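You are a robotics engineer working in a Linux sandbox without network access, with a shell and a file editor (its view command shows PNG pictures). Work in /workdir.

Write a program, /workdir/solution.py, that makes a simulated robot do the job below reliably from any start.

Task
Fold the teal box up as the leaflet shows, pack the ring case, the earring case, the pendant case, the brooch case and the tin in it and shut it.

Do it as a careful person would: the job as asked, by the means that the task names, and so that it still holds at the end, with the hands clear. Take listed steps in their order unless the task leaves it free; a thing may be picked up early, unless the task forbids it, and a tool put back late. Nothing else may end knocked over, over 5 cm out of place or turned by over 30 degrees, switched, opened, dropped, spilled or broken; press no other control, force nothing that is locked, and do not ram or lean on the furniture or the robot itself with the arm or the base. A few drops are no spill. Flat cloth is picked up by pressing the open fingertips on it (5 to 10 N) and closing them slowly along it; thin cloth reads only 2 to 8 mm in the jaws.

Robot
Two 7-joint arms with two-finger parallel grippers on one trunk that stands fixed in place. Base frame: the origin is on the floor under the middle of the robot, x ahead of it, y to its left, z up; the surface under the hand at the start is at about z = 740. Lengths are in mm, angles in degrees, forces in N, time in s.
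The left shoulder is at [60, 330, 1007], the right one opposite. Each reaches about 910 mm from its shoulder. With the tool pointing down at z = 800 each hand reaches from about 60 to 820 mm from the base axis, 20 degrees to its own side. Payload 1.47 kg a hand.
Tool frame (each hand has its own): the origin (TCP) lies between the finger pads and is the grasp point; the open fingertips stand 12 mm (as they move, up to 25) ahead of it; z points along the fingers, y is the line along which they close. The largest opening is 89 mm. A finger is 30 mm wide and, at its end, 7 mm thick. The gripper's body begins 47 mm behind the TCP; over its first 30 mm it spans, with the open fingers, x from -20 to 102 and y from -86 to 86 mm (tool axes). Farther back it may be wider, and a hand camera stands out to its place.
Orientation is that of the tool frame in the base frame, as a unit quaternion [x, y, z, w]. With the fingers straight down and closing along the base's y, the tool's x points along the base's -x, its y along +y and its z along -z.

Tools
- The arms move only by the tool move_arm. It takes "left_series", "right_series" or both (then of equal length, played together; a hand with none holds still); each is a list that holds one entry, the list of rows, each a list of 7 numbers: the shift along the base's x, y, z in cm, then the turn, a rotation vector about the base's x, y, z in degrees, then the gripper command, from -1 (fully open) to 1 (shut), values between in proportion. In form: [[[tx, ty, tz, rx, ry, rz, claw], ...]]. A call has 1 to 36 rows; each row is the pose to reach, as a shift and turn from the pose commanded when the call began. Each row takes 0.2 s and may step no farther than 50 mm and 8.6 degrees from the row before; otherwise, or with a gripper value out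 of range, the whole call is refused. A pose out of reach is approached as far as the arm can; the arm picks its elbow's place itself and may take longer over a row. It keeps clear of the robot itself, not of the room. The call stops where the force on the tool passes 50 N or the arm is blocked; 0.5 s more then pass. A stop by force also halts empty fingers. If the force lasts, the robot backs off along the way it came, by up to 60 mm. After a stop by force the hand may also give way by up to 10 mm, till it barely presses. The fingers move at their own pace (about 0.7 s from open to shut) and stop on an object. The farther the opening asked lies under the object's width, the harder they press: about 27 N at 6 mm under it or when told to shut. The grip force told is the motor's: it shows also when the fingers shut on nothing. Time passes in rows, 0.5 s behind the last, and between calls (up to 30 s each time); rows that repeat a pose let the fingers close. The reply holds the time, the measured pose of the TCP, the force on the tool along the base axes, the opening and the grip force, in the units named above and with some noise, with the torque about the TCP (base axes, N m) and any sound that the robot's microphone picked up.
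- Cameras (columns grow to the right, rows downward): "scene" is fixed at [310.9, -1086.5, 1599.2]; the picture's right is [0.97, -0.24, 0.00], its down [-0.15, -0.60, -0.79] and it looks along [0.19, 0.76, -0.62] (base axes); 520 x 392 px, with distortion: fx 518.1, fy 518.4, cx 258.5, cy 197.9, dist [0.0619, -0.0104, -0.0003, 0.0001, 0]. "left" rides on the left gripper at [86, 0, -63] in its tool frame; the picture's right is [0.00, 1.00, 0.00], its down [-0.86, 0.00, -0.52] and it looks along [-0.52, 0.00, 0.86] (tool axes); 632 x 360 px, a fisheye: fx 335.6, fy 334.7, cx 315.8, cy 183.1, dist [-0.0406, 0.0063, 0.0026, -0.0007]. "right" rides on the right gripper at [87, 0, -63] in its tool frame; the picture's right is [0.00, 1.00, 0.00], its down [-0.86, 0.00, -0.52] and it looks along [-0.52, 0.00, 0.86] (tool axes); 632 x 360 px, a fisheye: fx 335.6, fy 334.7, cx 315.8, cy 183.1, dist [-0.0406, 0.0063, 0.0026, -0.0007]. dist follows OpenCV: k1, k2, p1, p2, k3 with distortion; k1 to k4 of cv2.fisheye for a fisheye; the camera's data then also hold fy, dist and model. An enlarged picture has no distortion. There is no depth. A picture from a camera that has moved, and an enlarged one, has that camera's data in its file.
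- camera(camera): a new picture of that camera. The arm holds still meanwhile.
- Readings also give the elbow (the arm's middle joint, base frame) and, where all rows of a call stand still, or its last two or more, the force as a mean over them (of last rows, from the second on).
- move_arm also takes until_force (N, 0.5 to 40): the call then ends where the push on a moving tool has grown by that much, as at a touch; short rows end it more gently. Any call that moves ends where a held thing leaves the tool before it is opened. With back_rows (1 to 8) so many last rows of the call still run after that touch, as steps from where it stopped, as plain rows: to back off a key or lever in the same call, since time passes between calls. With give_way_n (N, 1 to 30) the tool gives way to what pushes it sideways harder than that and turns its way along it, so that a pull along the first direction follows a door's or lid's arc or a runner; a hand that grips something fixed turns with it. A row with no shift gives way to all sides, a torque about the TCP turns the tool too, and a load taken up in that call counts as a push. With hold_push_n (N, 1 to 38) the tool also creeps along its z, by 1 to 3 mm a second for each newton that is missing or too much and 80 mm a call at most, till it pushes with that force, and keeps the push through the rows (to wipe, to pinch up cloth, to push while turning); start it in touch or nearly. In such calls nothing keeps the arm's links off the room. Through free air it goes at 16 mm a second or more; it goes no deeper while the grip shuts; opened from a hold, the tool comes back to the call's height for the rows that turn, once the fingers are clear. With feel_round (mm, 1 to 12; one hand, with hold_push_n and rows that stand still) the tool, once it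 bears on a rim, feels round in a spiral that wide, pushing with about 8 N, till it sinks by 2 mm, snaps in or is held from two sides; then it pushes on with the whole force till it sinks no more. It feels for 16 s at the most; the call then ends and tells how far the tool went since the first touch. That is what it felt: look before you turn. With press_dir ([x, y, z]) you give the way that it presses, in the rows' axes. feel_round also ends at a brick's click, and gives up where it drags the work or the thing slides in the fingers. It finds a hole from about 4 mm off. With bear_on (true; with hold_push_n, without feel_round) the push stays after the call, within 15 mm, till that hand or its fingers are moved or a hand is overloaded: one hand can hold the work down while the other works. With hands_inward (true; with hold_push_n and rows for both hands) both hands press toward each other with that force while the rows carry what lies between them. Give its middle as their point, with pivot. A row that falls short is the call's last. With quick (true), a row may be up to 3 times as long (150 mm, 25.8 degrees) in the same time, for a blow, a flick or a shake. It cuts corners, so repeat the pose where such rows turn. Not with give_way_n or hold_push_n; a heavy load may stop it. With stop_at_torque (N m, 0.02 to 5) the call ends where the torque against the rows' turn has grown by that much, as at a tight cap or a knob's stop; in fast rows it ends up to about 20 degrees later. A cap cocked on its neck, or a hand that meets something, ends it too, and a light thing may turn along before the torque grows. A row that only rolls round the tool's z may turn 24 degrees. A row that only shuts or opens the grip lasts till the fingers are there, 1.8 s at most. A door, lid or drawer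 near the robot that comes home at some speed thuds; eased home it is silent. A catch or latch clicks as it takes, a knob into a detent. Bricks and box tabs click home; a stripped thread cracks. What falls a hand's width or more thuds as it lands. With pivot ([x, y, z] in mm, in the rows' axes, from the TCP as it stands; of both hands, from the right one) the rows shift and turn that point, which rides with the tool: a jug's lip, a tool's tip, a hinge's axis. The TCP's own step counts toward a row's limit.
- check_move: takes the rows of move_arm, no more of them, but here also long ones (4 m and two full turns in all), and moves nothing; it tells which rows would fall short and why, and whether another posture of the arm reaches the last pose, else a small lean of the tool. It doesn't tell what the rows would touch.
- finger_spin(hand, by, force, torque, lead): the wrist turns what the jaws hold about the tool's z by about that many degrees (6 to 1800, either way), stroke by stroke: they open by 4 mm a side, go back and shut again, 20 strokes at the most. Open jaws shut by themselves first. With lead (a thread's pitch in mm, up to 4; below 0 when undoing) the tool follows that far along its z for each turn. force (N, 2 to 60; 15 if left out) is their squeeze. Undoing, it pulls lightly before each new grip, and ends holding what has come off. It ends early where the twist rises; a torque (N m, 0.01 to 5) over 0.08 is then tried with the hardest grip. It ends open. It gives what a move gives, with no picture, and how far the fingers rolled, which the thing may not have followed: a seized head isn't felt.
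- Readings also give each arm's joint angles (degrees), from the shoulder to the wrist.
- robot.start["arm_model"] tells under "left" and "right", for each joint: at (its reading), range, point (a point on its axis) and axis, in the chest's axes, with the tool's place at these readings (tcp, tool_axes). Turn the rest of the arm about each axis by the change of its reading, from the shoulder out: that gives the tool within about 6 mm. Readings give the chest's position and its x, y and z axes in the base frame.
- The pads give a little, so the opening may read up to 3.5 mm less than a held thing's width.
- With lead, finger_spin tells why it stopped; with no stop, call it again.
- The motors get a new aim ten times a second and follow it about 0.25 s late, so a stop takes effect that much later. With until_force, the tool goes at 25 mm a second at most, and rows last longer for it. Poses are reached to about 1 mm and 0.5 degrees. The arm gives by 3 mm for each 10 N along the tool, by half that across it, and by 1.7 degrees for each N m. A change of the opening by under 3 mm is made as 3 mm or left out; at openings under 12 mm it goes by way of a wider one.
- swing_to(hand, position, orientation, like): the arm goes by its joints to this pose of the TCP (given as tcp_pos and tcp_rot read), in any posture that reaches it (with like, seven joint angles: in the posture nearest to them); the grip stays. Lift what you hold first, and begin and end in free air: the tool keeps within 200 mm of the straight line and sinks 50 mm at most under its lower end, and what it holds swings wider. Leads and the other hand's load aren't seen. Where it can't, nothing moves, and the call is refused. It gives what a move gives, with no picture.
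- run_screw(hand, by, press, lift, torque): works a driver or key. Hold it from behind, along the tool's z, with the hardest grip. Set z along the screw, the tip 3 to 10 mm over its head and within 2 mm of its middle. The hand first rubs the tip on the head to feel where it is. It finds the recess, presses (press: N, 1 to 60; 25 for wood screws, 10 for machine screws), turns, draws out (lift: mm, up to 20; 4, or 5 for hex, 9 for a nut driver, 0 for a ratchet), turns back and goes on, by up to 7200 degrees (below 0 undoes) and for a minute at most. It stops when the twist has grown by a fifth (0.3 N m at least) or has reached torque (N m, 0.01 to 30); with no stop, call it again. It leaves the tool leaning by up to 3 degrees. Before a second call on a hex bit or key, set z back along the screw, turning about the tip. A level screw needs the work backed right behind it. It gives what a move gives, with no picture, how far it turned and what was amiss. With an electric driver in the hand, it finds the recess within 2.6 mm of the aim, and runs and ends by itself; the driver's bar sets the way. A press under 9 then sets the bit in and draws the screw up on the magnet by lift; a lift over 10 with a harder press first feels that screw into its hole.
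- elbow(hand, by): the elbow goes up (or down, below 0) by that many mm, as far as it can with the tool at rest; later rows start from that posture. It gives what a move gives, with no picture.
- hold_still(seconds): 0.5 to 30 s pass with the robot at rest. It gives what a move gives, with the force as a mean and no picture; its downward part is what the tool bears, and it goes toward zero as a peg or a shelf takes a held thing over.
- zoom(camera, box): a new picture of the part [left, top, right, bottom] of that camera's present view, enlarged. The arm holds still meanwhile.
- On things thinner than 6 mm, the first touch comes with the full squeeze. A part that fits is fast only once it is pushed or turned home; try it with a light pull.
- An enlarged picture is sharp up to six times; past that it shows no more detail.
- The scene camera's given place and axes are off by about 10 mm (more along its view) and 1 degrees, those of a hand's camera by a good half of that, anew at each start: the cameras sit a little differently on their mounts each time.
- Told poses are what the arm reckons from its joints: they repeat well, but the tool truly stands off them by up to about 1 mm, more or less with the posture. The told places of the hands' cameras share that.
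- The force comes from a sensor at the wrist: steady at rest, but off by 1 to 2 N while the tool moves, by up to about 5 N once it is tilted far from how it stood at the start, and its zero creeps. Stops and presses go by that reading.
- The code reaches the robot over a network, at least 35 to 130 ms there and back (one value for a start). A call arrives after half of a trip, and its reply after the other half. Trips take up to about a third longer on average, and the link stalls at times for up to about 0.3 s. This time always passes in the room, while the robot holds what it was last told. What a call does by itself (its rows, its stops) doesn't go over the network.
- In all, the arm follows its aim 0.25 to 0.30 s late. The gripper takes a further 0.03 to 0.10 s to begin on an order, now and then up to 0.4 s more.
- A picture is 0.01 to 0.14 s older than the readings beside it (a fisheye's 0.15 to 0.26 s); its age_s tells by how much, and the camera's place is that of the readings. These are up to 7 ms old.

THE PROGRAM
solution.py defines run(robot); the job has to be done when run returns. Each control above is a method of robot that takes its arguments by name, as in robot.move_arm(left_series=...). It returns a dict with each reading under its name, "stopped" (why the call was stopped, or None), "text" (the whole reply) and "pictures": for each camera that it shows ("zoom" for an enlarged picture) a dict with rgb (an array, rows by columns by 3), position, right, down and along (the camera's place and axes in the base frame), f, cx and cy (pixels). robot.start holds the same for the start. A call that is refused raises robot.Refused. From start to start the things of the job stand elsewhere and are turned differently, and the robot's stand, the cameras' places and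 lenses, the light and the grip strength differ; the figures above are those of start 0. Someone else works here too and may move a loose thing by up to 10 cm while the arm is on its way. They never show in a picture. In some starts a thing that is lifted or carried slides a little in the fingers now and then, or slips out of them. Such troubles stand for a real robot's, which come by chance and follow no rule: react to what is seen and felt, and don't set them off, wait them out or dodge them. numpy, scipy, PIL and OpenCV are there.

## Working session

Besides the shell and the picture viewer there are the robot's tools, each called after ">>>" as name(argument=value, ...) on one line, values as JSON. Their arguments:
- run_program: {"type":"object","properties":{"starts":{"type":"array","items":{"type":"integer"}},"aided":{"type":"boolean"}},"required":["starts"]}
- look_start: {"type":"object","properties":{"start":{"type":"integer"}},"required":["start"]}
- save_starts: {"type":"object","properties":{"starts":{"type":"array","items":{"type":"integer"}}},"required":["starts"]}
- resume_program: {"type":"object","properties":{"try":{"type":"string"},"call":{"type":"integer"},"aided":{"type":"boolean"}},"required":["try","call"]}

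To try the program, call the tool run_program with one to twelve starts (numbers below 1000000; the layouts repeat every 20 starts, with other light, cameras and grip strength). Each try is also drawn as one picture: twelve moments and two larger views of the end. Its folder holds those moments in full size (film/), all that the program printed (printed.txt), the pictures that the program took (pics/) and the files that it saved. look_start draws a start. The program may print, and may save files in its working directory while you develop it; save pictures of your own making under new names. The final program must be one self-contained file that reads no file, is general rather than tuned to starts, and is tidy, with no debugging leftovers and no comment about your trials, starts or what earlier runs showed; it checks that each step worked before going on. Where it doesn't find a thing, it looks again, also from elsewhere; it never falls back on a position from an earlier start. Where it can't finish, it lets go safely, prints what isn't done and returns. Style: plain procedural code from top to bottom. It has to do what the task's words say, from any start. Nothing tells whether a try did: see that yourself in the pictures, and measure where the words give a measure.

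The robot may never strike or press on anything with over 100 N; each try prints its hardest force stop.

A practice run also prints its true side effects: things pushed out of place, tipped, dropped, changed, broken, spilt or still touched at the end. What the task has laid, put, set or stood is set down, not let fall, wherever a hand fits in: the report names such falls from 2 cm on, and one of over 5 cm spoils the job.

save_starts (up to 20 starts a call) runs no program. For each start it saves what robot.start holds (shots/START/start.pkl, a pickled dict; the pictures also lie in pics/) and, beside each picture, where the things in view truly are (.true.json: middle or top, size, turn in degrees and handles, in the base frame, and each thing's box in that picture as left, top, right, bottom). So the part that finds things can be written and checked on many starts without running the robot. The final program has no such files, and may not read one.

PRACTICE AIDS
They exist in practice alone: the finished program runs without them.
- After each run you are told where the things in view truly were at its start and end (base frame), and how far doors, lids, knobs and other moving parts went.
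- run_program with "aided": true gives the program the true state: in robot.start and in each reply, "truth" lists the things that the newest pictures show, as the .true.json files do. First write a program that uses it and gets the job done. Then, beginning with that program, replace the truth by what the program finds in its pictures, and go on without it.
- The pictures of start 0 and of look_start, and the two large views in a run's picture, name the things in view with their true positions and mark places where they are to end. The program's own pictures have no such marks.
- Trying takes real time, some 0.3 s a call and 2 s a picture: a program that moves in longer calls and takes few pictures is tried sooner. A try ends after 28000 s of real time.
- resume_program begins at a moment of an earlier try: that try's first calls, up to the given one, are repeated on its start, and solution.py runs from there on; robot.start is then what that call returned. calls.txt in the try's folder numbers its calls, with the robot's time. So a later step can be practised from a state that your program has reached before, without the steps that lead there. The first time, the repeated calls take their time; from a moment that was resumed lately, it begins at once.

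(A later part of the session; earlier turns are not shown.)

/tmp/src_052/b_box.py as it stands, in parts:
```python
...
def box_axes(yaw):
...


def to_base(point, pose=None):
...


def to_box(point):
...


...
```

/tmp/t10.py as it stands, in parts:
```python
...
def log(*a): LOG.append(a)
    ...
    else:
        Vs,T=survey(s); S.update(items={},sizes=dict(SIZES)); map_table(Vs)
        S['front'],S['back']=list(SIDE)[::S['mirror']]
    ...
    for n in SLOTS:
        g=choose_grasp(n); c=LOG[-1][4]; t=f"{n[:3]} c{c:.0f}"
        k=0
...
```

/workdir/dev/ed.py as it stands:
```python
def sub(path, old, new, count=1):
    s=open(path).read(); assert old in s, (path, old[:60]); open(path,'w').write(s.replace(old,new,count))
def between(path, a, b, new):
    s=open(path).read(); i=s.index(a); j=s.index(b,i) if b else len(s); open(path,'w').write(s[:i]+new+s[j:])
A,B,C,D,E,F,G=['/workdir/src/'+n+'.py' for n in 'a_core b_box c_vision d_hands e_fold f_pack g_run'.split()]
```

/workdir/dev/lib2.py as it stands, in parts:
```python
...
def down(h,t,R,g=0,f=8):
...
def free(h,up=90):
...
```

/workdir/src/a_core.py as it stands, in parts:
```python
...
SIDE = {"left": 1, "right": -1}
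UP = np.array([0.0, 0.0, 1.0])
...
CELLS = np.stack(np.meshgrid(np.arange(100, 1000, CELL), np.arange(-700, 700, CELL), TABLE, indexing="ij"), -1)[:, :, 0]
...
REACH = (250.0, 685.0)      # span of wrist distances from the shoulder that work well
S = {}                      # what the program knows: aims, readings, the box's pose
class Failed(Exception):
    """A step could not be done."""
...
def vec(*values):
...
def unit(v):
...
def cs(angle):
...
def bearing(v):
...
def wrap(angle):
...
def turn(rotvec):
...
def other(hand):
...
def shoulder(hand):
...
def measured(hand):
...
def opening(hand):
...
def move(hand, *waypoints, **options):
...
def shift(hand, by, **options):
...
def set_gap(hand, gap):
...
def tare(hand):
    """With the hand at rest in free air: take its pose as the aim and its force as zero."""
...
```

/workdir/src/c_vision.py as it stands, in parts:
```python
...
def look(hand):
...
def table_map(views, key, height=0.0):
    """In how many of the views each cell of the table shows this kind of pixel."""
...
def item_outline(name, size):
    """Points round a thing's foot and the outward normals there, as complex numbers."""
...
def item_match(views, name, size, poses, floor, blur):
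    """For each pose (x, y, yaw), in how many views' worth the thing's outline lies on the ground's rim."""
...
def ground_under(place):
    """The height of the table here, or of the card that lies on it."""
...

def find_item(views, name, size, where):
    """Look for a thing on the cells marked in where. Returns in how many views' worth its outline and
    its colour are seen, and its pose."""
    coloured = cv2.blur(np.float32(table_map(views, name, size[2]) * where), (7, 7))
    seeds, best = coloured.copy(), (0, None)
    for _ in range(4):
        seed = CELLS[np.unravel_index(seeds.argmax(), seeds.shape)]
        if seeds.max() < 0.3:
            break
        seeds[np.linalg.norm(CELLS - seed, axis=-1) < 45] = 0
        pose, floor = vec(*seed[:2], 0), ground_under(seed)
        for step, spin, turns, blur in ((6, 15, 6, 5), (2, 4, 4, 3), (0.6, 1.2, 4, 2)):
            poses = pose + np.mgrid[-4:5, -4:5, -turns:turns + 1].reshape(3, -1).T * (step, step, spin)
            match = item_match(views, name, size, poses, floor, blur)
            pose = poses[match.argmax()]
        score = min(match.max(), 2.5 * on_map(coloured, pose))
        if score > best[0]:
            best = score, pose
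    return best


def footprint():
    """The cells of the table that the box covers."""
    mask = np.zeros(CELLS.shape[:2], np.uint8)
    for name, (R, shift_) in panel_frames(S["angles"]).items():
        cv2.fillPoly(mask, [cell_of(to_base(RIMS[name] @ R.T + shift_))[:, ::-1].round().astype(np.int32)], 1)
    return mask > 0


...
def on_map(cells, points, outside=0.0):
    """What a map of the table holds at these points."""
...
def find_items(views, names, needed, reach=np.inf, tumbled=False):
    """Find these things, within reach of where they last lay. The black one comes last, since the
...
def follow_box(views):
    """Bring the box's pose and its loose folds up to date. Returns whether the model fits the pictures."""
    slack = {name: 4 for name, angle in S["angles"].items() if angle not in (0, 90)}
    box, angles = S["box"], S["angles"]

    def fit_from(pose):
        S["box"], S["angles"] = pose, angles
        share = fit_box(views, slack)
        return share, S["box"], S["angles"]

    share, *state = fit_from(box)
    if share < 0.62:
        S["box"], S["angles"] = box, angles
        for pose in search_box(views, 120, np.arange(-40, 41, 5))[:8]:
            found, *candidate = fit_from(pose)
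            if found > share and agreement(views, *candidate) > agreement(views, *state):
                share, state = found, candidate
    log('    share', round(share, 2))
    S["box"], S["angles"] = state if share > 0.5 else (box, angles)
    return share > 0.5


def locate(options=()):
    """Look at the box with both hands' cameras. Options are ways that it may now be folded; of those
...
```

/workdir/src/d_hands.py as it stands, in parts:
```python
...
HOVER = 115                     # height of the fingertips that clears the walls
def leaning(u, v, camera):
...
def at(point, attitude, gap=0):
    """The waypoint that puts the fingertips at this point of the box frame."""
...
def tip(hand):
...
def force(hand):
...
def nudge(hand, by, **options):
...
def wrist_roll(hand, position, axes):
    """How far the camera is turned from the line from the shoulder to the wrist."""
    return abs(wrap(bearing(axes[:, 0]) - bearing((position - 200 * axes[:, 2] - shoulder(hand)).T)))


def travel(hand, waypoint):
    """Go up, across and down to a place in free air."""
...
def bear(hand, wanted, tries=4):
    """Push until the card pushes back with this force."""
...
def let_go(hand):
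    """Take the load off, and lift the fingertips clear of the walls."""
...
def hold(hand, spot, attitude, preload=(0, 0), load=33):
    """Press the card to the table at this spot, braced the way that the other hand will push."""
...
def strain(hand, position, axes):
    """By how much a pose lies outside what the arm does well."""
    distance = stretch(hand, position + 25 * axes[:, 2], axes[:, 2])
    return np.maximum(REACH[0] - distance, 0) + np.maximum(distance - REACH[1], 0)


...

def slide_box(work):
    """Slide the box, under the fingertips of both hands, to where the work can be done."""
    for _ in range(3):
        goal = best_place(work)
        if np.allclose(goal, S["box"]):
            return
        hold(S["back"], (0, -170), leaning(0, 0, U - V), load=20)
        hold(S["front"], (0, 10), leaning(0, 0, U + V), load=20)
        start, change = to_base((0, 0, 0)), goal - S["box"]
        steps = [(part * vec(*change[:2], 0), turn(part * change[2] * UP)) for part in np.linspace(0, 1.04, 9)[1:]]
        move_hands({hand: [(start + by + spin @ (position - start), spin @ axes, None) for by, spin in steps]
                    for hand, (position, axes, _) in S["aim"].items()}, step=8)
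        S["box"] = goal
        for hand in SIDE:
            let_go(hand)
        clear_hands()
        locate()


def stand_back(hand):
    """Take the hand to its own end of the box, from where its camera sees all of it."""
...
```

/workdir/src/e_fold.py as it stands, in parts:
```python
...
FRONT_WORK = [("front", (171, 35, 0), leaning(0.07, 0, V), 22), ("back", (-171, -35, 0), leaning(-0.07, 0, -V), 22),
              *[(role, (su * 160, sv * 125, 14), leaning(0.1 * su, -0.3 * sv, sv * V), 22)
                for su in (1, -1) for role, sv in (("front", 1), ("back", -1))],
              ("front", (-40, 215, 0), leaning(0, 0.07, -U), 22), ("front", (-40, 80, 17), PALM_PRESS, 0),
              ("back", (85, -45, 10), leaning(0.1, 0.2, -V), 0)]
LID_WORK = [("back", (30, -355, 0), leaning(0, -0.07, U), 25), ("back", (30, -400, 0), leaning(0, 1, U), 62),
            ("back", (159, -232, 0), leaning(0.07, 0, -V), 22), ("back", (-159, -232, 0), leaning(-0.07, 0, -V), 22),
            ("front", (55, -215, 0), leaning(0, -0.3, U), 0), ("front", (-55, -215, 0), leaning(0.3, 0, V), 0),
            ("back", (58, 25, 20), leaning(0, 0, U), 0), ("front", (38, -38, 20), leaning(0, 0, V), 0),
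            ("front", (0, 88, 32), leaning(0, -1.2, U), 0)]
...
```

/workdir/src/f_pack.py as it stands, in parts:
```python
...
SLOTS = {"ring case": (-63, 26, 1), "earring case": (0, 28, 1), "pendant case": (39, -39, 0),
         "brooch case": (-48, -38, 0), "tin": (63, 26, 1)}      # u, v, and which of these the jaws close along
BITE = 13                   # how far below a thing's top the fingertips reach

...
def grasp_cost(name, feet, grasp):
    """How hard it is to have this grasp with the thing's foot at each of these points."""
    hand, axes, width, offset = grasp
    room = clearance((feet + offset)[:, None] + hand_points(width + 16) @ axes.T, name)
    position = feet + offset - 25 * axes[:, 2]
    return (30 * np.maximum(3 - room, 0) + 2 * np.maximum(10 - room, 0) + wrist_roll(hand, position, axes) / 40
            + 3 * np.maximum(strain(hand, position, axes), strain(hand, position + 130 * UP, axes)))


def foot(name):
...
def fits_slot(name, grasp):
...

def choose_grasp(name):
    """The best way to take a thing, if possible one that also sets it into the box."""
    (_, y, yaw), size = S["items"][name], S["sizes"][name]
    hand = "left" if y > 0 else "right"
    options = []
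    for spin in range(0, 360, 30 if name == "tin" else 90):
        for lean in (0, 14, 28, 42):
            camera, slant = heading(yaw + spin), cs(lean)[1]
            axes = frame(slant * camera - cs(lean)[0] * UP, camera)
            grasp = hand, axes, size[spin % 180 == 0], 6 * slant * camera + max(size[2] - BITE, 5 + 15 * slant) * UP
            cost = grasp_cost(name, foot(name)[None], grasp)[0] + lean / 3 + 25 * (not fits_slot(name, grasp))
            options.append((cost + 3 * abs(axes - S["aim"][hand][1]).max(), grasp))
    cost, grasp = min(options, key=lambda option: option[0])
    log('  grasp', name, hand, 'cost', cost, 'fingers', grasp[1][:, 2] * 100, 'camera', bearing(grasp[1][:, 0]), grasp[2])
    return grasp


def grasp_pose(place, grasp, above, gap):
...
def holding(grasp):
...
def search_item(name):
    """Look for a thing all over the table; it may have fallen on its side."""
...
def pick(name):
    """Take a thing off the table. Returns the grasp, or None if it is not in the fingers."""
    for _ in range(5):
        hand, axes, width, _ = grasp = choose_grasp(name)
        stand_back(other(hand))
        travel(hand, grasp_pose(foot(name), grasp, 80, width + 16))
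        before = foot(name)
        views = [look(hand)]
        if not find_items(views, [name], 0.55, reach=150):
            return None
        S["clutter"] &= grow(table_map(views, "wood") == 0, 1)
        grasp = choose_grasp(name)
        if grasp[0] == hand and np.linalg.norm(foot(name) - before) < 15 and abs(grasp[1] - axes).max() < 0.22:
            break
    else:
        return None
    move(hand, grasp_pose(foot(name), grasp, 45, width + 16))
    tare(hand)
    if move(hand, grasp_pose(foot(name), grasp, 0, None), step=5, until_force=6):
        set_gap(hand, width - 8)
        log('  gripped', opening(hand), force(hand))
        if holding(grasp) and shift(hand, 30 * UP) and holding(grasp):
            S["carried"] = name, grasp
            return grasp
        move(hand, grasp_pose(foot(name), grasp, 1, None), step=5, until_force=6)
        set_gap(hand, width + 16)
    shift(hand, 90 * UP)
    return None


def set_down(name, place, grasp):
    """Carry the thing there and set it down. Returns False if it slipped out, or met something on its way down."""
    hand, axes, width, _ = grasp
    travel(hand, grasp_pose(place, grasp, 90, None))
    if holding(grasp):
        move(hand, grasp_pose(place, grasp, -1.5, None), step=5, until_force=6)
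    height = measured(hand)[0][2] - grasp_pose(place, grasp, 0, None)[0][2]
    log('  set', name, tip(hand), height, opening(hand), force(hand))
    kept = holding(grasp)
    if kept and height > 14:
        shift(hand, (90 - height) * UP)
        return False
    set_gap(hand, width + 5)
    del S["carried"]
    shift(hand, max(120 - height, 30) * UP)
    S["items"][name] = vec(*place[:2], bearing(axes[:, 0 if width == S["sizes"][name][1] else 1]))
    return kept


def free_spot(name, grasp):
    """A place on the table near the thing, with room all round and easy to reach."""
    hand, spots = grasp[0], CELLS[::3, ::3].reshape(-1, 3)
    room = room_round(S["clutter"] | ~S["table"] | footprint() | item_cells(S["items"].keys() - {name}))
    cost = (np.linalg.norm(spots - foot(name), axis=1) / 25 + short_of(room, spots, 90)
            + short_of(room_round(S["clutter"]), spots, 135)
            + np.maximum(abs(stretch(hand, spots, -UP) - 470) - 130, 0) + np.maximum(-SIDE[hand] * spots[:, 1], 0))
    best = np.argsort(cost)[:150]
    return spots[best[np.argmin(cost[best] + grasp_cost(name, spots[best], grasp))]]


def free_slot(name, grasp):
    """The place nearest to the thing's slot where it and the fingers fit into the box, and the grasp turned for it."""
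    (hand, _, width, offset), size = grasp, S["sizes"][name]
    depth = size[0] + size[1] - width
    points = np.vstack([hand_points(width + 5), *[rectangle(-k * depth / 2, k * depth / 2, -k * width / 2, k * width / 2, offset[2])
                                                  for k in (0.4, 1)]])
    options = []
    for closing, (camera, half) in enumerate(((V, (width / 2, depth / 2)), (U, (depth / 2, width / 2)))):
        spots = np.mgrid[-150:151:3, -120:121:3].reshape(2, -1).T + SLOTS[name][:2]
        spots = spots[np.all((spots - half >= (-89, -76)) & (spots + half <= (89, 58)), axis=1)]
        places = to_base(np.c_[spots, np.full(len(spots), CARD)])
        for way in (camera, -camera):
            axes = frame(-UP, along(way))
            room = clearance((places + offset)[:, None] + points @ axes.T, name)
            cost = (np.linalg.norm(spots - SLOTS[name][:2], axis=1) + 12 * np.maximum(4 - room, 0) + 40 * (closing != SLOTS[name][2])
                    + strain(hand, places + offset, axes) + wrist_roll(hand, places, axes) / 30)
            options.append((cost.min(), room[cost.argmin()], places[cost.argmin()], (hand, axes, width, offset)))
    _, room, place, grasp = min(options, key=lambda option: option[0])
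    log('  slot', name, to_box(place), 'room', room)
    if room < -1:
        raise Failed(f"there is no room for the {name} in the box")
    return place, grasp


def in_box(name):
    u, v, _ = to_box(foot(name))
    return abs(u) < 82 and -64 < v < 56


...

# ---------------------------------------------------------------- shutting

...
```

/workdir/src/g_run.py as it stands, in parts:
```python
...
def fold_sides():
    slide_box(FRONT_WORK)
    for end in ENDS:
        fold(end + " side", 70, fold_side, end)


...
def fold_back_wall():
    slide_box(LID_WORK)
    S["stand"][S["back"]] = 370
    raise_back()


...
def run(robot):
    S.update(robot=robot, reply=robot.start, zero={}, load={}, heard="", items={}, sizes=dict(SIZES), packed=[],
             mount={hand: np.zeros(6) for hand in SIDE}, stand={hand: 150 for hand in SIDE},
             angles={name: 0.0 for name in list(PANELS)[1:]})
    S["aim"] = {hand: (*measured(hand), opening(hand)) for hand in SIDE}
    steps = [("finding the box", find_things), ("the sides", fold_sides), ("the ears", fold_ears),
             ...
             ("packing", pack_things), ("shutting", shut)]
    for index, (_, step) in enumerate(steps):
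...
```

View /workdir/runs/054_start4/film.png

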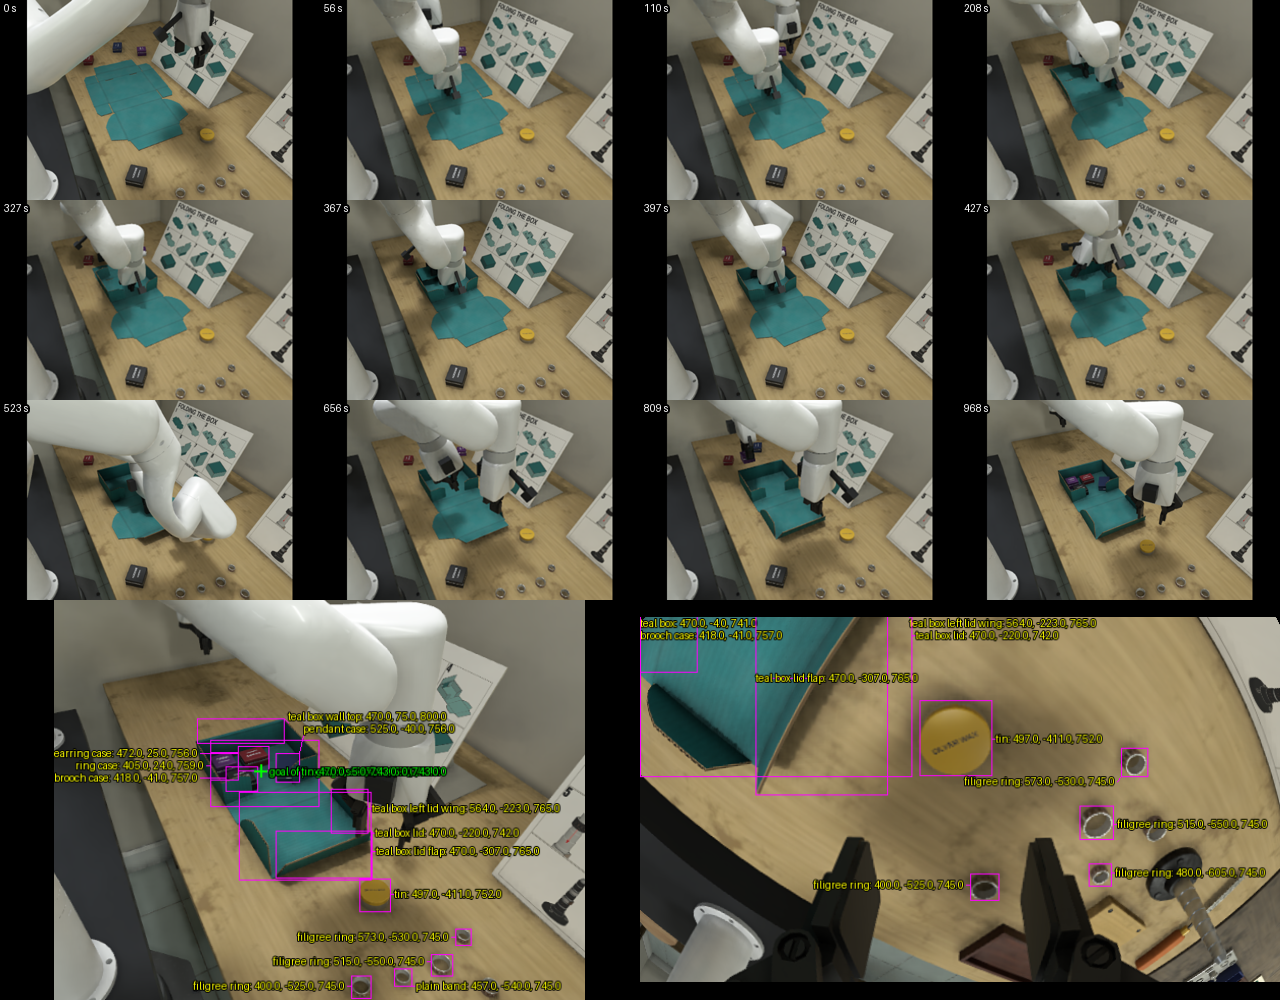

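```bash
cd /workdir
python3 - <<'E'
exec(open('/workdir/dev/ed.py').read())
sub(D,'''    return np.maximum(REACH[0] - distance, 0) + np.maximum(distance - REACH[1], 0)''','''    across = -SIDE[hand] * position[..., 1] - 0.6 * position[..., 0]
    return np.maximum(REACH[0] - distance, 0) + np.maximum(distance - REACH[1], 0) + 2 * np.maximum(across, 0)''')
sub(D,'''def slide_box(work):
    """Slide the box, under the fingertips of both hands, to where the work can be done."""''','''def slide_box(work, front_spot):
    """Slide the box to where the work can be done, under fingertips that stand far enough apart to turn it."""''')
sub(D,'''        hold(S["back"], (0, -170), leaning(0, 0, U - V), load=20)
        hold(S["front"], (0, 10), leaning(0, 0, U + V), load=20)''','''        hold(S["back"], (15, -312), leaning(0, 0, U), load=20)
        hold(S["front"], front_spot, leaning(0, 0, U), load=20)''')
sub(G,'slide_box(FRONT_WORK)','slide_box(FRONT_WORK, (0, 175))')
sub(G,'slide_box(LID_WORK)','slide_box(LID_WORK, (0, 15))')
sub(D,'''    """How far the camera is turned from the line from the shoulder to the wrist."""
    return abs(wrap(bearing(axes[:, 0]) - bearing((position - 200 * axes[:, 2] - shoulder(hand)).T)))''','''    """How far the camera is turned from the line from the shoulder to the wrist."""
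    return wrap(bearing(axes[:, 0]) - bearing((position - 200 * axes[:, 2] - shoulder(hand)).T))''')
sub(F,'wrist_roll(hand, position, axes) / 40','abs(wrist_roll(hand, position, axes)) / 40')
sub(F,'wrist_roll(hand, places, axes) / 30','abs(wrist_roll(hand, places, axes)) / 30')

# items
between(C,'def find_item(views','def footprint','''def find_item(views, name, size, where):
    """Look for a thing on the cells marked in where. Returns in how many views' worth its outline and
    its colour are seen, and its pose."""
    coloured = cv2.blur(np.float32(table_map(views, name, size[2]) * where), (7, 7))
    rest, starts, best = coloured.copy(), [S["items"][name]] if name in S["items"] else [], (0, None)
    while len(starts) < 4 and rest.max() > 0.3:
        starts.append(vec(*CELLS[np.unravel_index(rest.argmax(), rest.shape)][:2], S["box"][2]))
        rest[np.linalg.norm(CELLS[..., :2] - starts[-1][:2], axis=-1) < 45] = 0
    for pose in starts:
        floor = ground_under(pose)
        for step, spin, turns, blur in ((6, 15, 6, 5), (2, 4, 4, 3), (0.6, 1.2, 4, 2))[pose is S["items"].get(name):]:
            turns *= name != "tin"
            poses = pose + np.mgrid[-4:5, -4:5, -turns:turns + 1].reshape(3, -1).T * (step, step, spin)
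            match = item_match(views, name, size, poses, floor, blur)
            pose = poses[match.argmax()]
        score = min(match.max(), 2.5 * on_map(coloured, pose))
        if score > best[0]:
            best = score, pose
    return best


''')
sub(C,'''    S["box"], S["angles"] = state if share > 0.5 else (box, angles)
    return share > 0.5''','''    S["box"], S["angles"] = state if share > 0.5 else (box, angles)
    for name in S["packed"]:
        x, y, yaw = S["items"][name]
        S["items"][name] = vec(*to_base(vec(x - box[0], y - box[1], 0) @ box_axes(box[2]))[:2], yaw + S["box"][2] - box[2])
    return share > 0.5''')

between(F,'def set_down(','def free_spot','''def carry_over(place, grasp):
    """Carry the thing steadily to above that place, just high enough to clear the walls."""
    hand = grasp[0]
    (p0, R0, _), (p1, R1, _) = S["aim"][hand], grasp_pose(place, grasp, 78, None)
    spin = wrist_roll(hand, p1, R1) - wrist_roll(hand, p0, R0)
    spin += wrap(bearing(R1[:, 0]) - bearing(R0[:, 0]) - spin)
    middle = (p0 + p1) / 2 - (abs(p1[0] - p0[0]) / 4, 0, 0)
    move(hand, (vec(*p0[:2], p1[2]), None, None), (vec(*middle[:2], p1[2]), turn(spin / 2 * UP) @ R0, None), (p1, R1, None), step=22)


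def set_down(name, place, grasp):
    """Set the thing down there, unless it has slipped out or meets something on its way down."""
    hand, axes, width, _ = grasp
    if holding(grasp):
        carry_over(place, grasp)
    if holding(grasp):
        tare(hand)
        move(hand, grasp_pose(place, grasp, -1.5, None), step=5, until_force=6)
    height = measured(hand)[0][2] - grasp_pose(place, grasp, 0, None)[0][2]
    log('  set', name, tip(hand), height, opening(hand), force(hand))
    if holding(grasp) and height > 14:
        shift(hand, (78 - height) * UP)
        return
    below = measured(hand)[0] - grasp_pose(place, grasp, 0, None)[0] + place
    S["items"][name] = vec(*below[:2], bearing(axes[:, 0 if width == S["sizes"][name][1] else 1]))
    set_gap(hand, width + 5)
    del S["carried"]
    shift(hand, max(125 - height, 30) * UP)


''')
between(F,'def in_box(','# ---------------------------------------------------------------- shutting','''def overhang(name):
    """How far a thing reaches beyond the part of the floor that the lid's flap and wings leave free."""
    points = item_outline(name, S["sizes"][name])[0] * complex(*cs(S["items"][name][2]))
    placed = to_box(foot(name) + np.c_[points.real, points.imag, 0 * points.real])[:, :2]
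    return max((FREE_FLOOR[0] - placed).max(), (placed - FREE_FLOOR[1]).max())


def in_slot(name):
    askew = abs(wrap(4 * (S["items"][name][2] - S["box"][2]))) / 4
    return np.linalg.norm(foot(name) - S["slots"].get(name, np.inf)) < 8 and (askew < 10 or name == "tin")


def put_aside():
    """Set what is in the fingers down on the table."""
    name, grasp = S["carried"]
    set_down(name, free_spot(name, grasp), grasp)


def drag(name):
    """With the fingertips on its top, slide a thing away from the box's walls."""
    hand, top = hand_for(name), to_box(foot(name)) + S["sizes"][name][2] * UP
    attitude = leaning(0, 0, U)
    stand_back(other(hand))
    travel(hand, at((*top[:2], HOVER), attitude))
    if not move(hand, at(top - 6 * UP, attitude), step=5, until_force=5):
        bear(hand, 7 * UP, 2)
        nudge(hand, 28 * unit((*(vec(*SLOTS[name][:2]) / 2 - top[:2]), 0)), step=5)
    let_go(hand)


def pack(name):
    """Put a thing into its slot. One that lies awkwardly is first moved to a free spot; one that has
    fallen into the box is put right if the fingers get round it or if it is in the lid's way."""
    if name not in S["items"]:
        search_item(name)
    for _ in range(8):
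        hemmed_in = overhang(name) < 30 and choose_grasp(name)[0] > 110
        if overhang(name) < 5 and (hemmed_in or in_slot(name)):
            S["packed"].append(name)
            return
        grasp = drag(name) if hemmed_in else pick(name)
        for _ in range(3 if grasp and fits_slot(name, grasp) else 0):
            if "carried" in S:
                carry_over(*free_slot(name, grasp))
                locate()
                S["slots"][name], grasp = free_slot(name, grasp)
                set_down(name, S["slots"][name], grasp)
        if "carried" in S:
            put_aside()
        views = [look(hand) for hand in SIDE]
        follow_box(views)
        find_items(views, S["packed"], 0.7, reach=40)
        if not find_items(views, [name], 0.6, reach=150):
            search_item(name)
    raise Failed(f"the {name} could not be put into the box")


''')
sub(F,'''BITE = 13  ''','''FREE_FLOOR = vec((-89, -76), (89, 58))
BITE = 13  ''')
sub(F,'''(spots - half >= (-89, -76)) & (spots + half <= (89, 58))''','''(spots - half >= FREE_FLOOR[0]) & (spots + half <= FREE_FLOOR[1])''')
sub(F,'''def choose_grasp(name):
    """The best way to take a thing, if possible one that also sets it into the box."""
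    (_, y, yaw), size = S["items"][name], S["sizes"][name]
    hand = "left" if y > 0 else "right"
''','''def hand_for(name):
    return "left" if S["items"][name][1] > 0 else "right"


def choose_grasp(name):
    """The best way to take a thing, if possible one that also sets it into the box, and its cost."""
    hand, yaw, size = hand_for(name), S["items"][name][2], S["sizes"][name]
''')
sub(F,'''grasp[2])
    return grasp
''','''grasp[2])
    return cost, grasp
''')
sub(F,'grasp = choose_grasp(name)\n        stand_back','grasp = choose_grasp(name)[1]\n        stand_back')
sub(F,'        grasp = choose_grasp(name)\n        if grasp[0]','        grasp = choose_grasp(name)[1]\n        if grasp[0]')
sub(G,'packed=[],','packed=[], slots={},')
E
sed -i 's/g=choose_grasp(n)/g=choose_grasp(n)[1]/g; s/S.update(items={},sizes=dict(SIZES))/S.update(items={},sizes=dict(SIZES),packed=[])/' /tmp/t10.py
rm /tmp/map2_*; (python3 /tmp/t10.py 0 1 2 3 4 5 6 7 8 9 > /tmp/a.txt &  python3 /tmp/t10.py 10 11 12 13 14 15 16 17 18 19 > /tmp/b.txt; wait); cat /tmp/a.txt /tmp/b.txt; grep -n '^502\|^501\|^503' runs/054_start4/calls.txt; dev/B 054_start4 502 'S["slots"]={}
pack_things(); shut()'
```

```text
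0 [535.  15.  -3.] [535.  15.  -3.] [535.  15. -12.] 
     rin c3 | ear c33 L14 w42>98mm c1/3 | pen c3 | bro c3 | tin c2 slot[-0.  3.] r4 s0 4s
1 [452. 142. -36.] [412. 122. -18.] [422. 192.  -9.] 
     rin c3 | ear c3 | pen c5 | bro c4 | tin c3 slot[-3.  3.] r4 s3 4s
2 [587. -75. -23.] [487. -15. -17.] [487. -15. -17.] 
     rin c3 | ear c3 | pen c3 | bro c3 | tin c2 slot[0. 3.] r4 s0 4s
3 [399.  26. -15.] [399.  26. -15.] [389.  66. -18.] 
     rin c3 | ear c31 | pen c4 | bro c3 | tin c3 slot[-0.  3.] r4 s0 4s
4 [460.  -4.  -3.] [460.  -4.  -3.] [460.  -4.  -3.] 
     rin c3 | ear c3 | pen c5 | bro c3 | tin c2 slot[0. 3.] r4 s0 4s
5 [531. -30. -16.] [491. -10. -16.] [491. -10. -16.] 
     rin c3 | ear c6 | pen c41 L28 w70>143mm c1/6 | bro c3 | tin c2 slot[-0.  3.] r4 s0 4s
6 [469.  31.  10.] [449.  51.   4.] [449.  51.   4.] 
     rin c3 | ear c3 | pen c3 | bro c3 | tin c3 slot[-0.  3.] r4 s0 3s
7 [437.  48.  13.] [457.  38.  13.] [457.  58.  13.] 
     rin c2 | ear c7 | pen c3 | bro c3 | tin c2 slot[-0.  3.] r4 s0 4s
8 [458.  77. -31.] [458.  77. -19.] [458.  77. -19.] 
     rin c3 | ear c3 | pen c3 | bro c3 | tin c2 slot[0. 3.] r4 s0 4s
9 [441. 136.   3.] [441. 136.  -3.] [441. 166.  -3.] 
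     rin c3 | ear c36 L14 w42>143mm c4/5 | pen c2 | bro c3 | tin c2 slot[0. 3.] r4 s1 4s
10 [528.  46. -22.] [518.  46. -22.] [518.  76. -19.] 
     rin c3 | ear c3 | pen c3 | bro c3 | tin c2 slot[0. 3.] r4 s0 4s
11 [443. 123.   8.] [473.  63.  17.] [493.  83.  -7.] 
     rin c2 | ear c3 | pen c7 | bro c2 | tin c4 slot[0. 3.] r4 s0 4s
12 [579. -55.   6.] [539. -25.   9.] [529. -45.  -9.] 
     rin c2 | ear c3 | pen c3 | bro c4 | tin c2 slot[0. 3.] r4 s0 4s
13 [611.   2. -22.] [541. -18.  14.] [521.  42.  14.] 
     rin c2 | ear c6 | pen c3 | bro c33 L14 w50>140mm c0/3 | tin c2 slot[0. 3.] r4 s0 4s
14 [625.  96.  -9.] [555. 106.  -9.] [525.  86.  -9.] 
     rin c34 L14 w46>86mm c0/2 | ear c3 | pen c38 L28 w46>172mm c0/3 | bro c3 | tin c12 slot[-3.  3.] r4 s0 4s
15 [590. -18. -13.] [520.  22.  -7.] [520.  22.  -7.] 
     rin c3 | ear c3 | pen c41 L28 w46>157mm c1/4 | bro c3 | tin c33 L14 w47>114mm c0/2 slot[-0.  3.] r4 s0 5s
16 [371. 114.  14.] [391. 114. -16.] [411. 144. -16.] 
     rin c3 | ear c5 | pen c3 | bro c2 | tin c3 slot[0. 3.] r4 s0 4s
17 [562.  -4.   9.] [522. -34.   9.] [522. -34.   6.] 
     rin c3 | ear c2 | pen c56 L42 w70>154mm c0/3 | bro c3 | tin c2 slot[-0.  3.] r4 s0 4s
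18 [564. -14. -21.] [524.  46. -15.] [524.  46. -15.] 
     rin c3 | ear c36 L14 w55>121mm c1/3 | pen c3 | bro c42 L42 w50>241mm c1/4 | tin c2 slot[-0.  3.] r4 s0 4s
19 [476.  44. -13.] [476.  44. -13.] [476.  44. -16.] 
     rin c3 | ear c3 | pen c5 | bro c3 | tin c3 slot[-0.  3.] r4 s0 4s
501:501 780.8 s camera
502:502 784.4 s move_arm
503:503 785.6 s move_arm
```

>>> resume_program(try="054_start4", call=502, aided=true)

```text
start 4: the program ran to its end; ended at 1179 s after 247 calls; force stops 0; side effects: none; picture: runs/055_start4/film.png
truly, at the start (base frame, mm): teal box middle [460.0, -3.0, 741.0], turned 177.0 degrees; ring case middle [637.0, 226.0, 756.0], turned -110.0 degrees; teal box inside top [460.0, -5.0, 743.0], turned 177.0 degrees; earring case middle [371.0, 267.0, 753.0], turned 66.0 degrees; pendant case middle [543.0, 330.0, 753.0], turned 66.0 degrees; brooch case middle [317.0, -428.0, 754.0], turned -131.0 degrees; tin middle [581.0, -401.0, 752.0], turned -26.0 degrees; teal box left lid wing middle [568.0, -229.0, 741.0], turned to 0.0 degrees (shut 90.0, open 0.0); teal box lid flap middle [443.0, -320.0, 741.0], turned to 0.0 degrees (shut 90.0, open 0.0); teal box lid middle [449.0, -219.0, 741.0], turned to 0.0 degrees (shut 90.0, open 0.0); teal box left back ear middle [585.0, -117.0, 741.0], turned to 0.0 degrees (shut 90.0, open 0.0); teal box back wall middle [454.0, -114.0, 741.0], turned to -0.0 degrees (shut 90.0, open 0.0); teal box right front ear middle [335.0, 111.0, 741.0], turned to -0.0 degrees (shut 90.0, open 0.0); filigree ring middle [573.0, -530.0, 745.0], turned -95.0 degrees; teal box wall top middle [467.0, 140.0, 741.0], turned to -0.0 degrees (shut 90.0, open 0.0); leaflet middle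 [756.0, -72.0, 873.0], turned -86.0 degrees
truly, at the end (base frame, mm): teal box wall top middle [470.0, 76.0, 800.0], turned to 87.2 degrees (shut 90.0, open 0.0); filigree ring middle [400.0, -525.0, 745.0], turned -3.0 degrees; plain band middle [457.0, -540.0, 745.0], turned -162.0 degrees; teal box front wall middle [470.0, 80.0, 771.0], turned to 89.5 degrees (shut 90.0, open 0.0); teal box inner wall middle [470.0, 72.0, 771.0], turned to 92.1 degrees (shut 90.0, open 0.0); filigree ring middle [515.0, -550.0, 745.0], turned -70.0 degrees; filigree ring middle [573.0, -530.0, 745.0], turned -95.0 degrees; rough signet middle [417.0, -595.0, 745.0], turned 64.0 degrees; filigree ring middle [480.0, -605.0, 745.0], turned -28.0 degrees; filigree ring middle [550.0, -605.0, 745.0], turned 131.0 degrees; teal box lid middle [469.0, -9.0, 798.0], turned to 92.9 degrees (shut 90.0, open 0.0); teal box back wall middle [469.0, -85.0, 771.0], turned to 87.9 degrees (shut 90.0, open 0.0); teal box right lid wing middle [375.0, -6.0, 776.0], turned to 97.2 degrees (shut 90.0, open 0.0); teal box right side middle [368.0, -2.0, 771.0], turned to 89.4 degrees (shut 90.0, open 0.0); teal box left side middle [571.0, -3.0, 771.0], turned to 89.4 degrees (shut 90.0, open 0.0); file tray middle [330.0, -710.0, 747.0], turned -90.0 degrees
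truly, parts that move: teal box left lid wing turns from 90 (shut) to 0 (open) degrees: 0 at the start, 0 to 172 on the way, 98 at the end; teal box lid flap turns from 90 (shut) to 0 (open) degrees: 0 at the start, -8.8 to 117.6 on the way, 87 at the end; teal box lid turns from 90 (shut) to 0 (open) degrees: 0 at the start, -0.9 to 92.9 on the way, 92.9 at the end; teal box left back ear turns from 90 (shut) to 0 (open) degrees: 0 at the start, -27.9 to 172 on the way, 89.6 at the end; teal box back wall turns from 90 (shut) to 0 (open) degrees: -0 at the start, -0 to 90.6 on the way, 87.9 at the end; teal box right front ear turns from 90 (shut) to 0 (open) degrees: -0 at the start, -23.7 to 148.6 on the way, 89.6 at the end; teal box wall top turns from 90 (shut) to 0 (open) degrees: -0 at the start, -0 to 88.8 on the way, 87.2 at the end; teal box right lid wing turns from 90 (shut) to 0 (open) degrees: 0 at the start, 0 to 172 on the way, 97.2 at the end
lid: the lid did not come down on the walls
lid: the lid did not come down on the walls
lid: the lid did not come down on the walls
```

```bash
cd /workdir; dev/L 055 200 | grep -v '  share' | cut -c1-170
```

```text
=== 055_start4
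MARK pack_things  call 502 t 784.4 [48, 28, 0, 98, 19, 41, 34] [-9, -7, 3, 134, 0, 53, 62]
MARK pack ring case call 505 t 788.5 [3, -6, 4, 133, 1, 53, 74] [-9, -7, 3, 134, 0, 53, 62]
  grasp ring case left cost 2.0 fingers [   0.    0. -100.] camera 68.2 46
    item ring case 0.7 [637.2 223.2 -20.6] (46, 46, 32)
      err ring case [ 0.2 -2.8] -0.6 z 756.0 tilt 0 box [164.7 229. ]
  grasp ring case left cost 2.1 fingers [   0.    0. -100.] camera 69.4 46
  gripped 44.8 [0.  0.2 0.4]
  slot ring case [-63.  26.   3.] room 7.8
  LOC 515 [471.1  -2.7  -0.2] err [ 1.3  0.7 -0.4] fw=90/90 wt=87/90 iw=92/90 f=64/66 fs=89/90 ffe=90/90 ns=89/90 nfe=90/90 nbe=97/91
  slot ring case [-63.  26.   3.] room 7.8
   call 517 t 812.5 stopped in row 18 (left hand): the force on the tool changed []
  set ring case [-63.   25.5  21.7] -0.2 44.8 [-1.2  0.2  3.4]
    item ring case 1.0 [409.5  22.4  -0.2] (46, 46, 32)
      err ring case [-0.5 -0.6] -0.2 z 759.0 tilt 0 box [-58.4  25.5]
  grasp ring case left cost 14.5 fingers [   0.   -0. -100.] camera -0.2 46
MARK pack earring case call 521 t 817.0 [29, 3, 12, 124, -1, 54, 42] [-9, -7, 3, 134, 0, 53, 62]
  grasp earring case left cost 4.6 fingers [   0.    0. -100.] camera 65.2 42
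    item earring case 0.8 [371.4 266.8  65.4] (55, 42, 26)
      err earring case [ 0.4 -0.2] -0.6 z 753.0 tilt 0 box [-96.3 269.7]
  grasp earring case left cost 1.9 fingers [   0.    0. -100.] camera 65.4 42
  gripped 41.1 [-0.2  0.   0.2]
  slot earring case [-0. 28.  3.] room 6.7
  LOC 531 [471.2  -1.8  -0.3] err [ 1.4  1.9 -0.5] fw=90/90 wt=87/90 iw=92/90 fs=89/90 ffe=90/90 fbe=97/97 ns=89/90 nfe=90/90 nbe=97/92
  slot earring case [ 0. 28.  3.] room 6.7
   call 533 t 841.7 stopped in row 17 (left hand): the force on the tool changed []
  set earring case [ 0.5 27.5 16.7] 0.8 41.1 [ 0.  -0.2  0.9]
    item ring case 0.7 [409.4  23.2 -91. ] (46, 46, 32)
      err ring case [-0.6  0.2] -1.0 z 759.0 tilt 0 box [-59.3  25.3]
    item earring case 1.0 [471.4  25.4  -1.2] (55, 42, 26)
      err earring case [ 0.4 -0.6] -1.2 z 756.0 tilt 0 box [ 1.7 28.3]
  grasp earring case left cost 37.1 fingers [   0.   -0. -100.] camera -1.2 42
MARK pack pendant case call 537 t 846.3 [17, 12, 20, 113, -6, 55, 40] [-9, -7, 3, 134, 0, 53, 62]
  grasp pendant case left cost 1.8 fingers [   0.   -0. -100.] camera -24.4 70
    item pendant case 1.0 [542.6 330.6  65.2] (70, 46, 26)
      err pendant case [-0.4  0.6] -0.8 z 753.0 tilt 0 box [ 73.7 332.3]
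  grasp pendant case left cost 0.6 fingers [   0.   -0. -100.] camera -24.8 70
  gripped 69.2 [-0.1 -0.   0.4]
  slot pendant case [ 39. -39.   3.] room 7.2
  LOC 547 [471.6  -2.2  -0.3] err [ 1.7  1.4 -0.4] fw=90/90 wt=87/90 iw=92/90 f=64/64 fs=89/90 ffe=90/90 fbe=97/96 nbe=97/92
  slot pendant case [ 39. -39.   3.] room 7.2
  set pendant case [ 39.8 -38.6  16.2] 0.5 69.2 [ 0.7 -0.1  2.8]
    item ring case 0.9 [410.   25.4 -90.1] (46, 46, 32)
    item earring case 1.1 [472.6  28.   -1.3] (55, 42, 26)
      err ring case [0.  2.4] -0.1 z 759.0 tilt 0 box [-61.1  24.6]
      err earring case [1.6 2. ] -1.3 z 756.0 tilt 0 box [-0.1 27.7]
    item pendant case 0.8 [512.3 -36.4 183.7] (70, 46, 26)
      err pendant case [2.3 5.6] 3.7 z 756.0 tilt 0 box [ 39.1 -40.2]
  grasp pendant case right cost 89.5 fingers [   0.   -0. -100.] camera -86.3 70
MARK pack brooch case call 553 t 875.7 [18, 28, 26, 94, -14, 61, -42] [-9, -7, 3, 134, 0, 53, 62]
  grasp brooch case right cost 1.7 fingers [   0.   -0. -100.] camera -41.0 50
    item brooch case 0.9 [ 315.4 -428.6  -42.2] (50, 50, 28)
      err brooch case [-1.6 -0.6] -1.2 z 754.0 tilt 0 box [-153.  -426.7]
  grasp brooch case right cost 0.6 fingers [   0.   -0. -100.] camera -42.2 50
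   call 560 t 889.7 stopped in row 9 (right hand): the force on the tool changed []
    item ring case 0.8 [413.8  26.8 -92.2] (46, 46, 32)
    item earring case 1.0 [449.4  28.  -14.4] (55, 42, 26)
    item pendant case 0.7 [509.7 -43.4 180.5] (70, 46, 26)
      err ring case [3.8 3.8] -2.2 z 759.0 tilt 0 box [-60.3  25.6]
      err earring case [-21.6   2. ] -14.4 z 756.0 tilt 0 box [ 0.7 27.9]
      err pendant case [-0.3 -1.4] 0.5 z 756.0 tilt 0 box [ 38.9 -40.6]
    item brooch case 0.8 [ 300.  -490.   -40.4] (50, 50, 28)
      err brooch case [-1. -1.] -1.4 z 754.0 tilt 0 box [-175.  -485.2]
  grasp brooch case right cost 0.2 fingers [   0.   -0. -100.] camera -40.4 50
    item brooch case 0.9 [ 299.4 -489.4  -39.2] (50, 50, 28)
      err brooch case [-1.6 -0.4] -0.2 z 754.0 tilt 0 box [-175.  -485.2]
  grasp brooch case right cost 0.2 fingers [   0.   -0. -100.] camera -39.2 50
  gripped 48.8 [-0.1  0.2  0.4]
  slot brooch case [-48. -38.   3.] room 9.2
  LOC 574 [470.2  -4.8  -0.1] err [ 0.4 -1.2 -0.3] fw=90/90 wt=87/90 iw=92/90 fs=89/90 fbe=97/96 ns=89/90 nfe=90/90 nbe=97/92
  slot brooch case [-48. -38.   3.] room 9.2
   call 576 t 918.2 stopped in row 18 (right hand): the force on the tool change []
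  set brooch case [-47.8 -37.9  17.5] -0.3 48.8 [-0.7 -0.5  4. ]
    item ring case 0.6 [410.1  22.  -90.9] (46, 46, 32)
    item earring case 1.0 [472.   25.2  -2.1] (55, 42, 26)
    item pendant case 1.2 [509.4 -50.   -0.5] (70, 46, 26)
      err earring case [ 1.  -0.8] -2.1 z 756.0 tilt 0 box [ 1.2 29.2]
      err pendant case [-0.6 -8. ] -0.5 z 756.0 tilt 0 box [ 40.8 -38.4]
    item brooch case 1.0 [420.6 -42.6 -89.3] (50, 50, 28)
      err brooch case [-1.4 -0.6] 0.7 z 757.0 tilt 0 box [-47.2 -39.2]
  grasp brooch case right cost 13.1 fingers [  -0.    0. -100.] camera 90.7 50
MARK pack tin call 580 t 922.7 [5, -7, 2, 133, 0, 53, 75] [5, 3, 34, 124, -2, 53, -50]
  grasp tin right cost 2.9 fingers [   0.    0. -100.] camera 73.8 47
    item tin 0.7 [ 579.4 -402.    43.8] (47, 47, 24)
      err tin [-1.6 -1. ] -20.2 z 752.0 tilt 0 box [ 114.9 -396.8]
  grasp tin right cost 2.0 fingers [   0.    0. -100.] camera 73.8 47
  gripped 46.2 [-0.2 -0.1  0.1]
  slot tin [63. 26.  3.] room 4.7
  LOC 590 [469.3  -2.5  -0.6] err [-0.5  1.1 -0.8] fw=90/90 wt=87/90 iw=92/90 fs=89/90 ffe=90/90 fbe=97/95 ns=89/90 nfe=90/90
  slot tin [63. 26.  3.] room 4.7
  set tin [63.1 26.3 13.7] -0.1 46.2 [-0.3 -0.4  2.9]
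    item ring case 0.7 [406.5  22.7 -90.9] (46, 46, 32)
    item earring case 0.7 [472.   25.3  -0.9] (55, 42, 26)
    item pendant case 1.3 [510.  -44.    0.7] (70, 46, 26)
    item brooch case 0 None (50, 50, 28)
      err ring case [-3.5 -0.3] -0.9 z 759.0 tilt 0 box [-59.1  25. ]
      err earring case [ 1.  -0.7] -0.9 z 756.0 tilt 0 box [ 1.8 28.5]
      err pendant case [ 0. -2.] 0.7 z 756.0 tilt 0 box [ 41.4 -39.1]
    item tin 0.8 [532.   20.2  -0.5] (47, 47, 24)
      err tin [-1.  -2.8] 9.5 z 755.0 tilt 0 box [63.9 26.1]
  grasp tin left cost 200.4 fingers [-21.1 -11.9 -97. ] camera -150.5 47
MARK shut  call 598 t 960.0 [5, -7, 2, 133, 0, 53, 75] [-9, -8, 3, 135, 1, 53, 62]
  lift 8 [-0.4 -1.8  0.1]
      T  fw=90 wt=87 iw=92 f=88 fs=89 fww=98 ns=89 nww=98 (array([0.8, 3.6]), np.float64(0.5), 0)
  lift 18 [-0.4 -3.1  0.8]
      T  fw=90 wt=87 iw=92 f=77 fs=89 fww=98 ns=89 nww=98 (array([1.3, 3.6]), np.float64(0.6), 0)
  lift 30 [ 0.  -3.1  1.7]
      T  fw=90 wt=87 iw=92 l=2 f=67 fs=89 fww=98 ns=89 nww=98 (array([1.3, 4.6]), np.float64(0.6), 0)
  lift 45 [-0.3 -0.1 -0. ]
      T  fw=90 wt=87 iw=92 l=5 f=65 fs=89 fww=98 ns=89 nww=98 (array([0.7, 1.9]), np.float64(0.2), 0)
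  over [0.3 0.7 2. ]
      T  fw=90 wt=87 iw=92 bw=91 l=62 f=64 fbe=97 nbe=97 nww=98 (array([0.7, 1.8]), np.float64(0.2), 0)
  flap [-0.   2.7  0.8] [-0.  -0.6  0.5]
      T  fw=90 wt=87 iw=92 bw=86 l=70 f=104 fbe=94 nbe=94 nww=98 (array([0.7, 1.5]), np.float64(0.2), 0)
  tuck [0.7 2.2 0.2] [-0.1 -0.1  1.8]
      T  fw=90 wt=87 iw=92 bw=86 l=73 f=102 fbe=91 nbe=91 nww=98 (array([0.4, 0.2]), np.float64(0.2), 0)
  tuck [ 1.   2.9 -0.6] [-1.5 -0.6  3.8]
      T  fw=90 wt=87 iw=92 bw=86 l=75 f=102 fbe=90 nbe=90 nww=98 (array([ 0.4, -0.2]), np.float64(0.2), 0)
  tuck [-0.5  2.5 -0.9] [-1.4 -0.6  4.1]
      T  fw=90 wt=87 iw=92 bw=86 l=77 f=100 fbe=90 nbe=90 nww=98 (array([ 0.8, -0.2]), np.float64(0.2), 0)
  down [0.4 1.  2.2]
      T  fw=90 wt=87 iw=92 bw=87 l=82 f=94 fbe=89 nbe=89 nww=98 (array([ 0.8, -0.2]), np.float64(0.2), 0)
  down [-0.2  1.9  2.2]
      T  fw=90 wt=87 iw=92 bw=88 l=87 f=92 fbe=89 nbe=89 nww=97 (array([ 0.8, -0.2]), np.float64(0.2), 0)
  down [0.3 1.8 2. ]
      T  fw=90 wt=87 iw=92 bw=88 l=90 f=89 fbe=90 nbe=90 nww=97 (array([ 0.8, -0.2]), np.float64(0.2), 0)
  pressed [ 0.6 62.7 61.7] [-0.1  0.5 14. ]
      T  fw=90 wt=87 iw=92 bw=88 l=93 f=87 fww=98 nbe=90 nww=97 (array([ 0.8, -0.2]), np.float64(0.2), 0)
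PRINT lid: the lid did not come down on the walls
  LOC 663 [469.3   2.4  -0.5] err [-0.3  5.2 -0. ] fw=90/90 wt=87/90 iw=92/90 bw=88/68 l=93/0 f=87/60 fs=89/90 ns=89/90 nww=97/97
  over [ 0.1 -0.2  0.2]
      T  fw=90 wt=87 iw=92 bw=88 l=93 f=87 fs=89 ns=89 nww=97 
  flap [ 0.  -0.1 -0.1] [0.  0.1 0.3]
      T  fw=90 wt=87 iw=92 bw=88 l=93 f=87 fs=89 ns=89 nww=97 
  tuck [-0.1  0.2 -0.1] [0.1 0.2 0.2]
      T  fw=90 wt=87 iw=92 bw=88 l=93 f=87 fs=89 ns=89 nww=97 
  tuck [-0.1  0.1 -0. ] [-0.   0.2  0.2]
      T  fw=90 wt=87 iw=92 bw=88 l=93 f=87 fs=89 ns=89 nww=97 
  tuck [ 0.1 -0.1  0.1] [-0.   0.1  0.3]
      T  fw=90 wt=87 iw=92 bw=88 l=93 f=87 fs=89 ns=89 nww=97 
  down [0.1 0.1 0.2]
      T  fw=90 wt=87 iw=92 bw=88 l=93 f=87 fs=89 ns=89 nww=97 
  down [0.2 0.2 0.2]
      T  fw=90 wt=87 iw=92 bw=88 l=93 f=87 fs=89 ns=89 nww=97 
  down [0.2 0.3 0.3]
      T  fw=90 wt=87 iw=92 bw=88 l=93 f=87 fs=89 ns=89 nww=97 
  pressed [ 1.  62.3 60.8] [-0.5  0.5 14.2]
      T  fw=90 wt=87 iw=92 bw=88 l=93 f=87 fs=89 ns=89 nww=97 
PRINT lid: the lid did not come down on the walls
  LOC 706 [469.1   3.2  -0.4] err None fw=90/90 wt=87/90 iw=92/90 bw=88/69 l=93/0 f=87/60 fs=89/90 ns=89/90 nww=97/97
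  over [-0.1 -0.2  0.1]
      T  fw=90 wt=87 iw=92 bw=88 l=93 f=87 fs=89 ns=89 nww=97 
  flap [-0.  -0.2  0.2] [-0.2 -0.   0. ]
      T  fw=90 wt=87 iw=92 bw=88 l=93 f=87 fs=89 ns=89 nww=97 
  tuck [ 0.2 -0.1  0.1] [-0.1 -0.  -0. ]
      T  fw=90 wt=87 iw=92 bw=88 l=93 f=87 fs=89 ns=89 nww=97 
  tuck [ 0.  -0.   0.3] [-0.2 -0.2  0.1]
      T  fw=90 wt=87 iw=92 bw=88 l=93 f=87 fs=89 ns=89 nww=97 
  tuck [-0.  -0.1  0.2] [-0.2 -0.2  0.1]
      T  fw=90 wt=87 iw=92 bw=88 l=93 f=87 fs=89 ns=89 nww=97 
  down [-0.3 -0.2  0.2]
      T  fw=90 wt=87 iw=92 bw=88 l=93 f=87 fs=89 ns=89 nww=97 
  down [-0.3 -0.1  0.2]
      T  fw=90 wt=87 iw=92 bw=88 l=93 f=87 fs=89 ns=89 nww=97 
  down [-0.2 -0.1  0.2]
      T  fw=90 wt=87 iw=92 bw=88 l=93 f=87 fs=89 ns=89 nww=97 
  pressed [-0.1 61.4 61. ] [-1.8 -0.5 14.6]
      T  fw=90 wt=87 iw=92 bw=88 l=93 f=87 fs=89 ns=89 nww=97 
PRINT lid: the lid did not come down on the walls
  LOC 749 [468.9   3.3  -0.4] err None fw=90/90 wt=87/90 iw=92/90 bw=88/67 l=93/0 fs=89/90 ns=89/90 nww=97/97
Traceback (most recent call last):
  File "solution.py", line 1562, in run
    resumed()
    ~~~~~~~^^
  File "solution.py", line 1572, in resumed
    pack_things(); shut()
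                   ~~~~^^
  File "solution.py", line 1542, in g
    mark(f.__name__+' '+' '.join(x for x in a if isinstance(x,str))); return f(*a,**k)
                                                                             ~^^^^^^^^
  File "solution.py", line 1380, in shut
    raise Failed("the lid would not stay shut")
<run_path>.Failed: the lid would not stay shut

MARK end call 749 t 1178.7 [-1, -7, 8, 133, 1, 54, 73] [-7, -8, 2, 135, 0, 53, 63]
```

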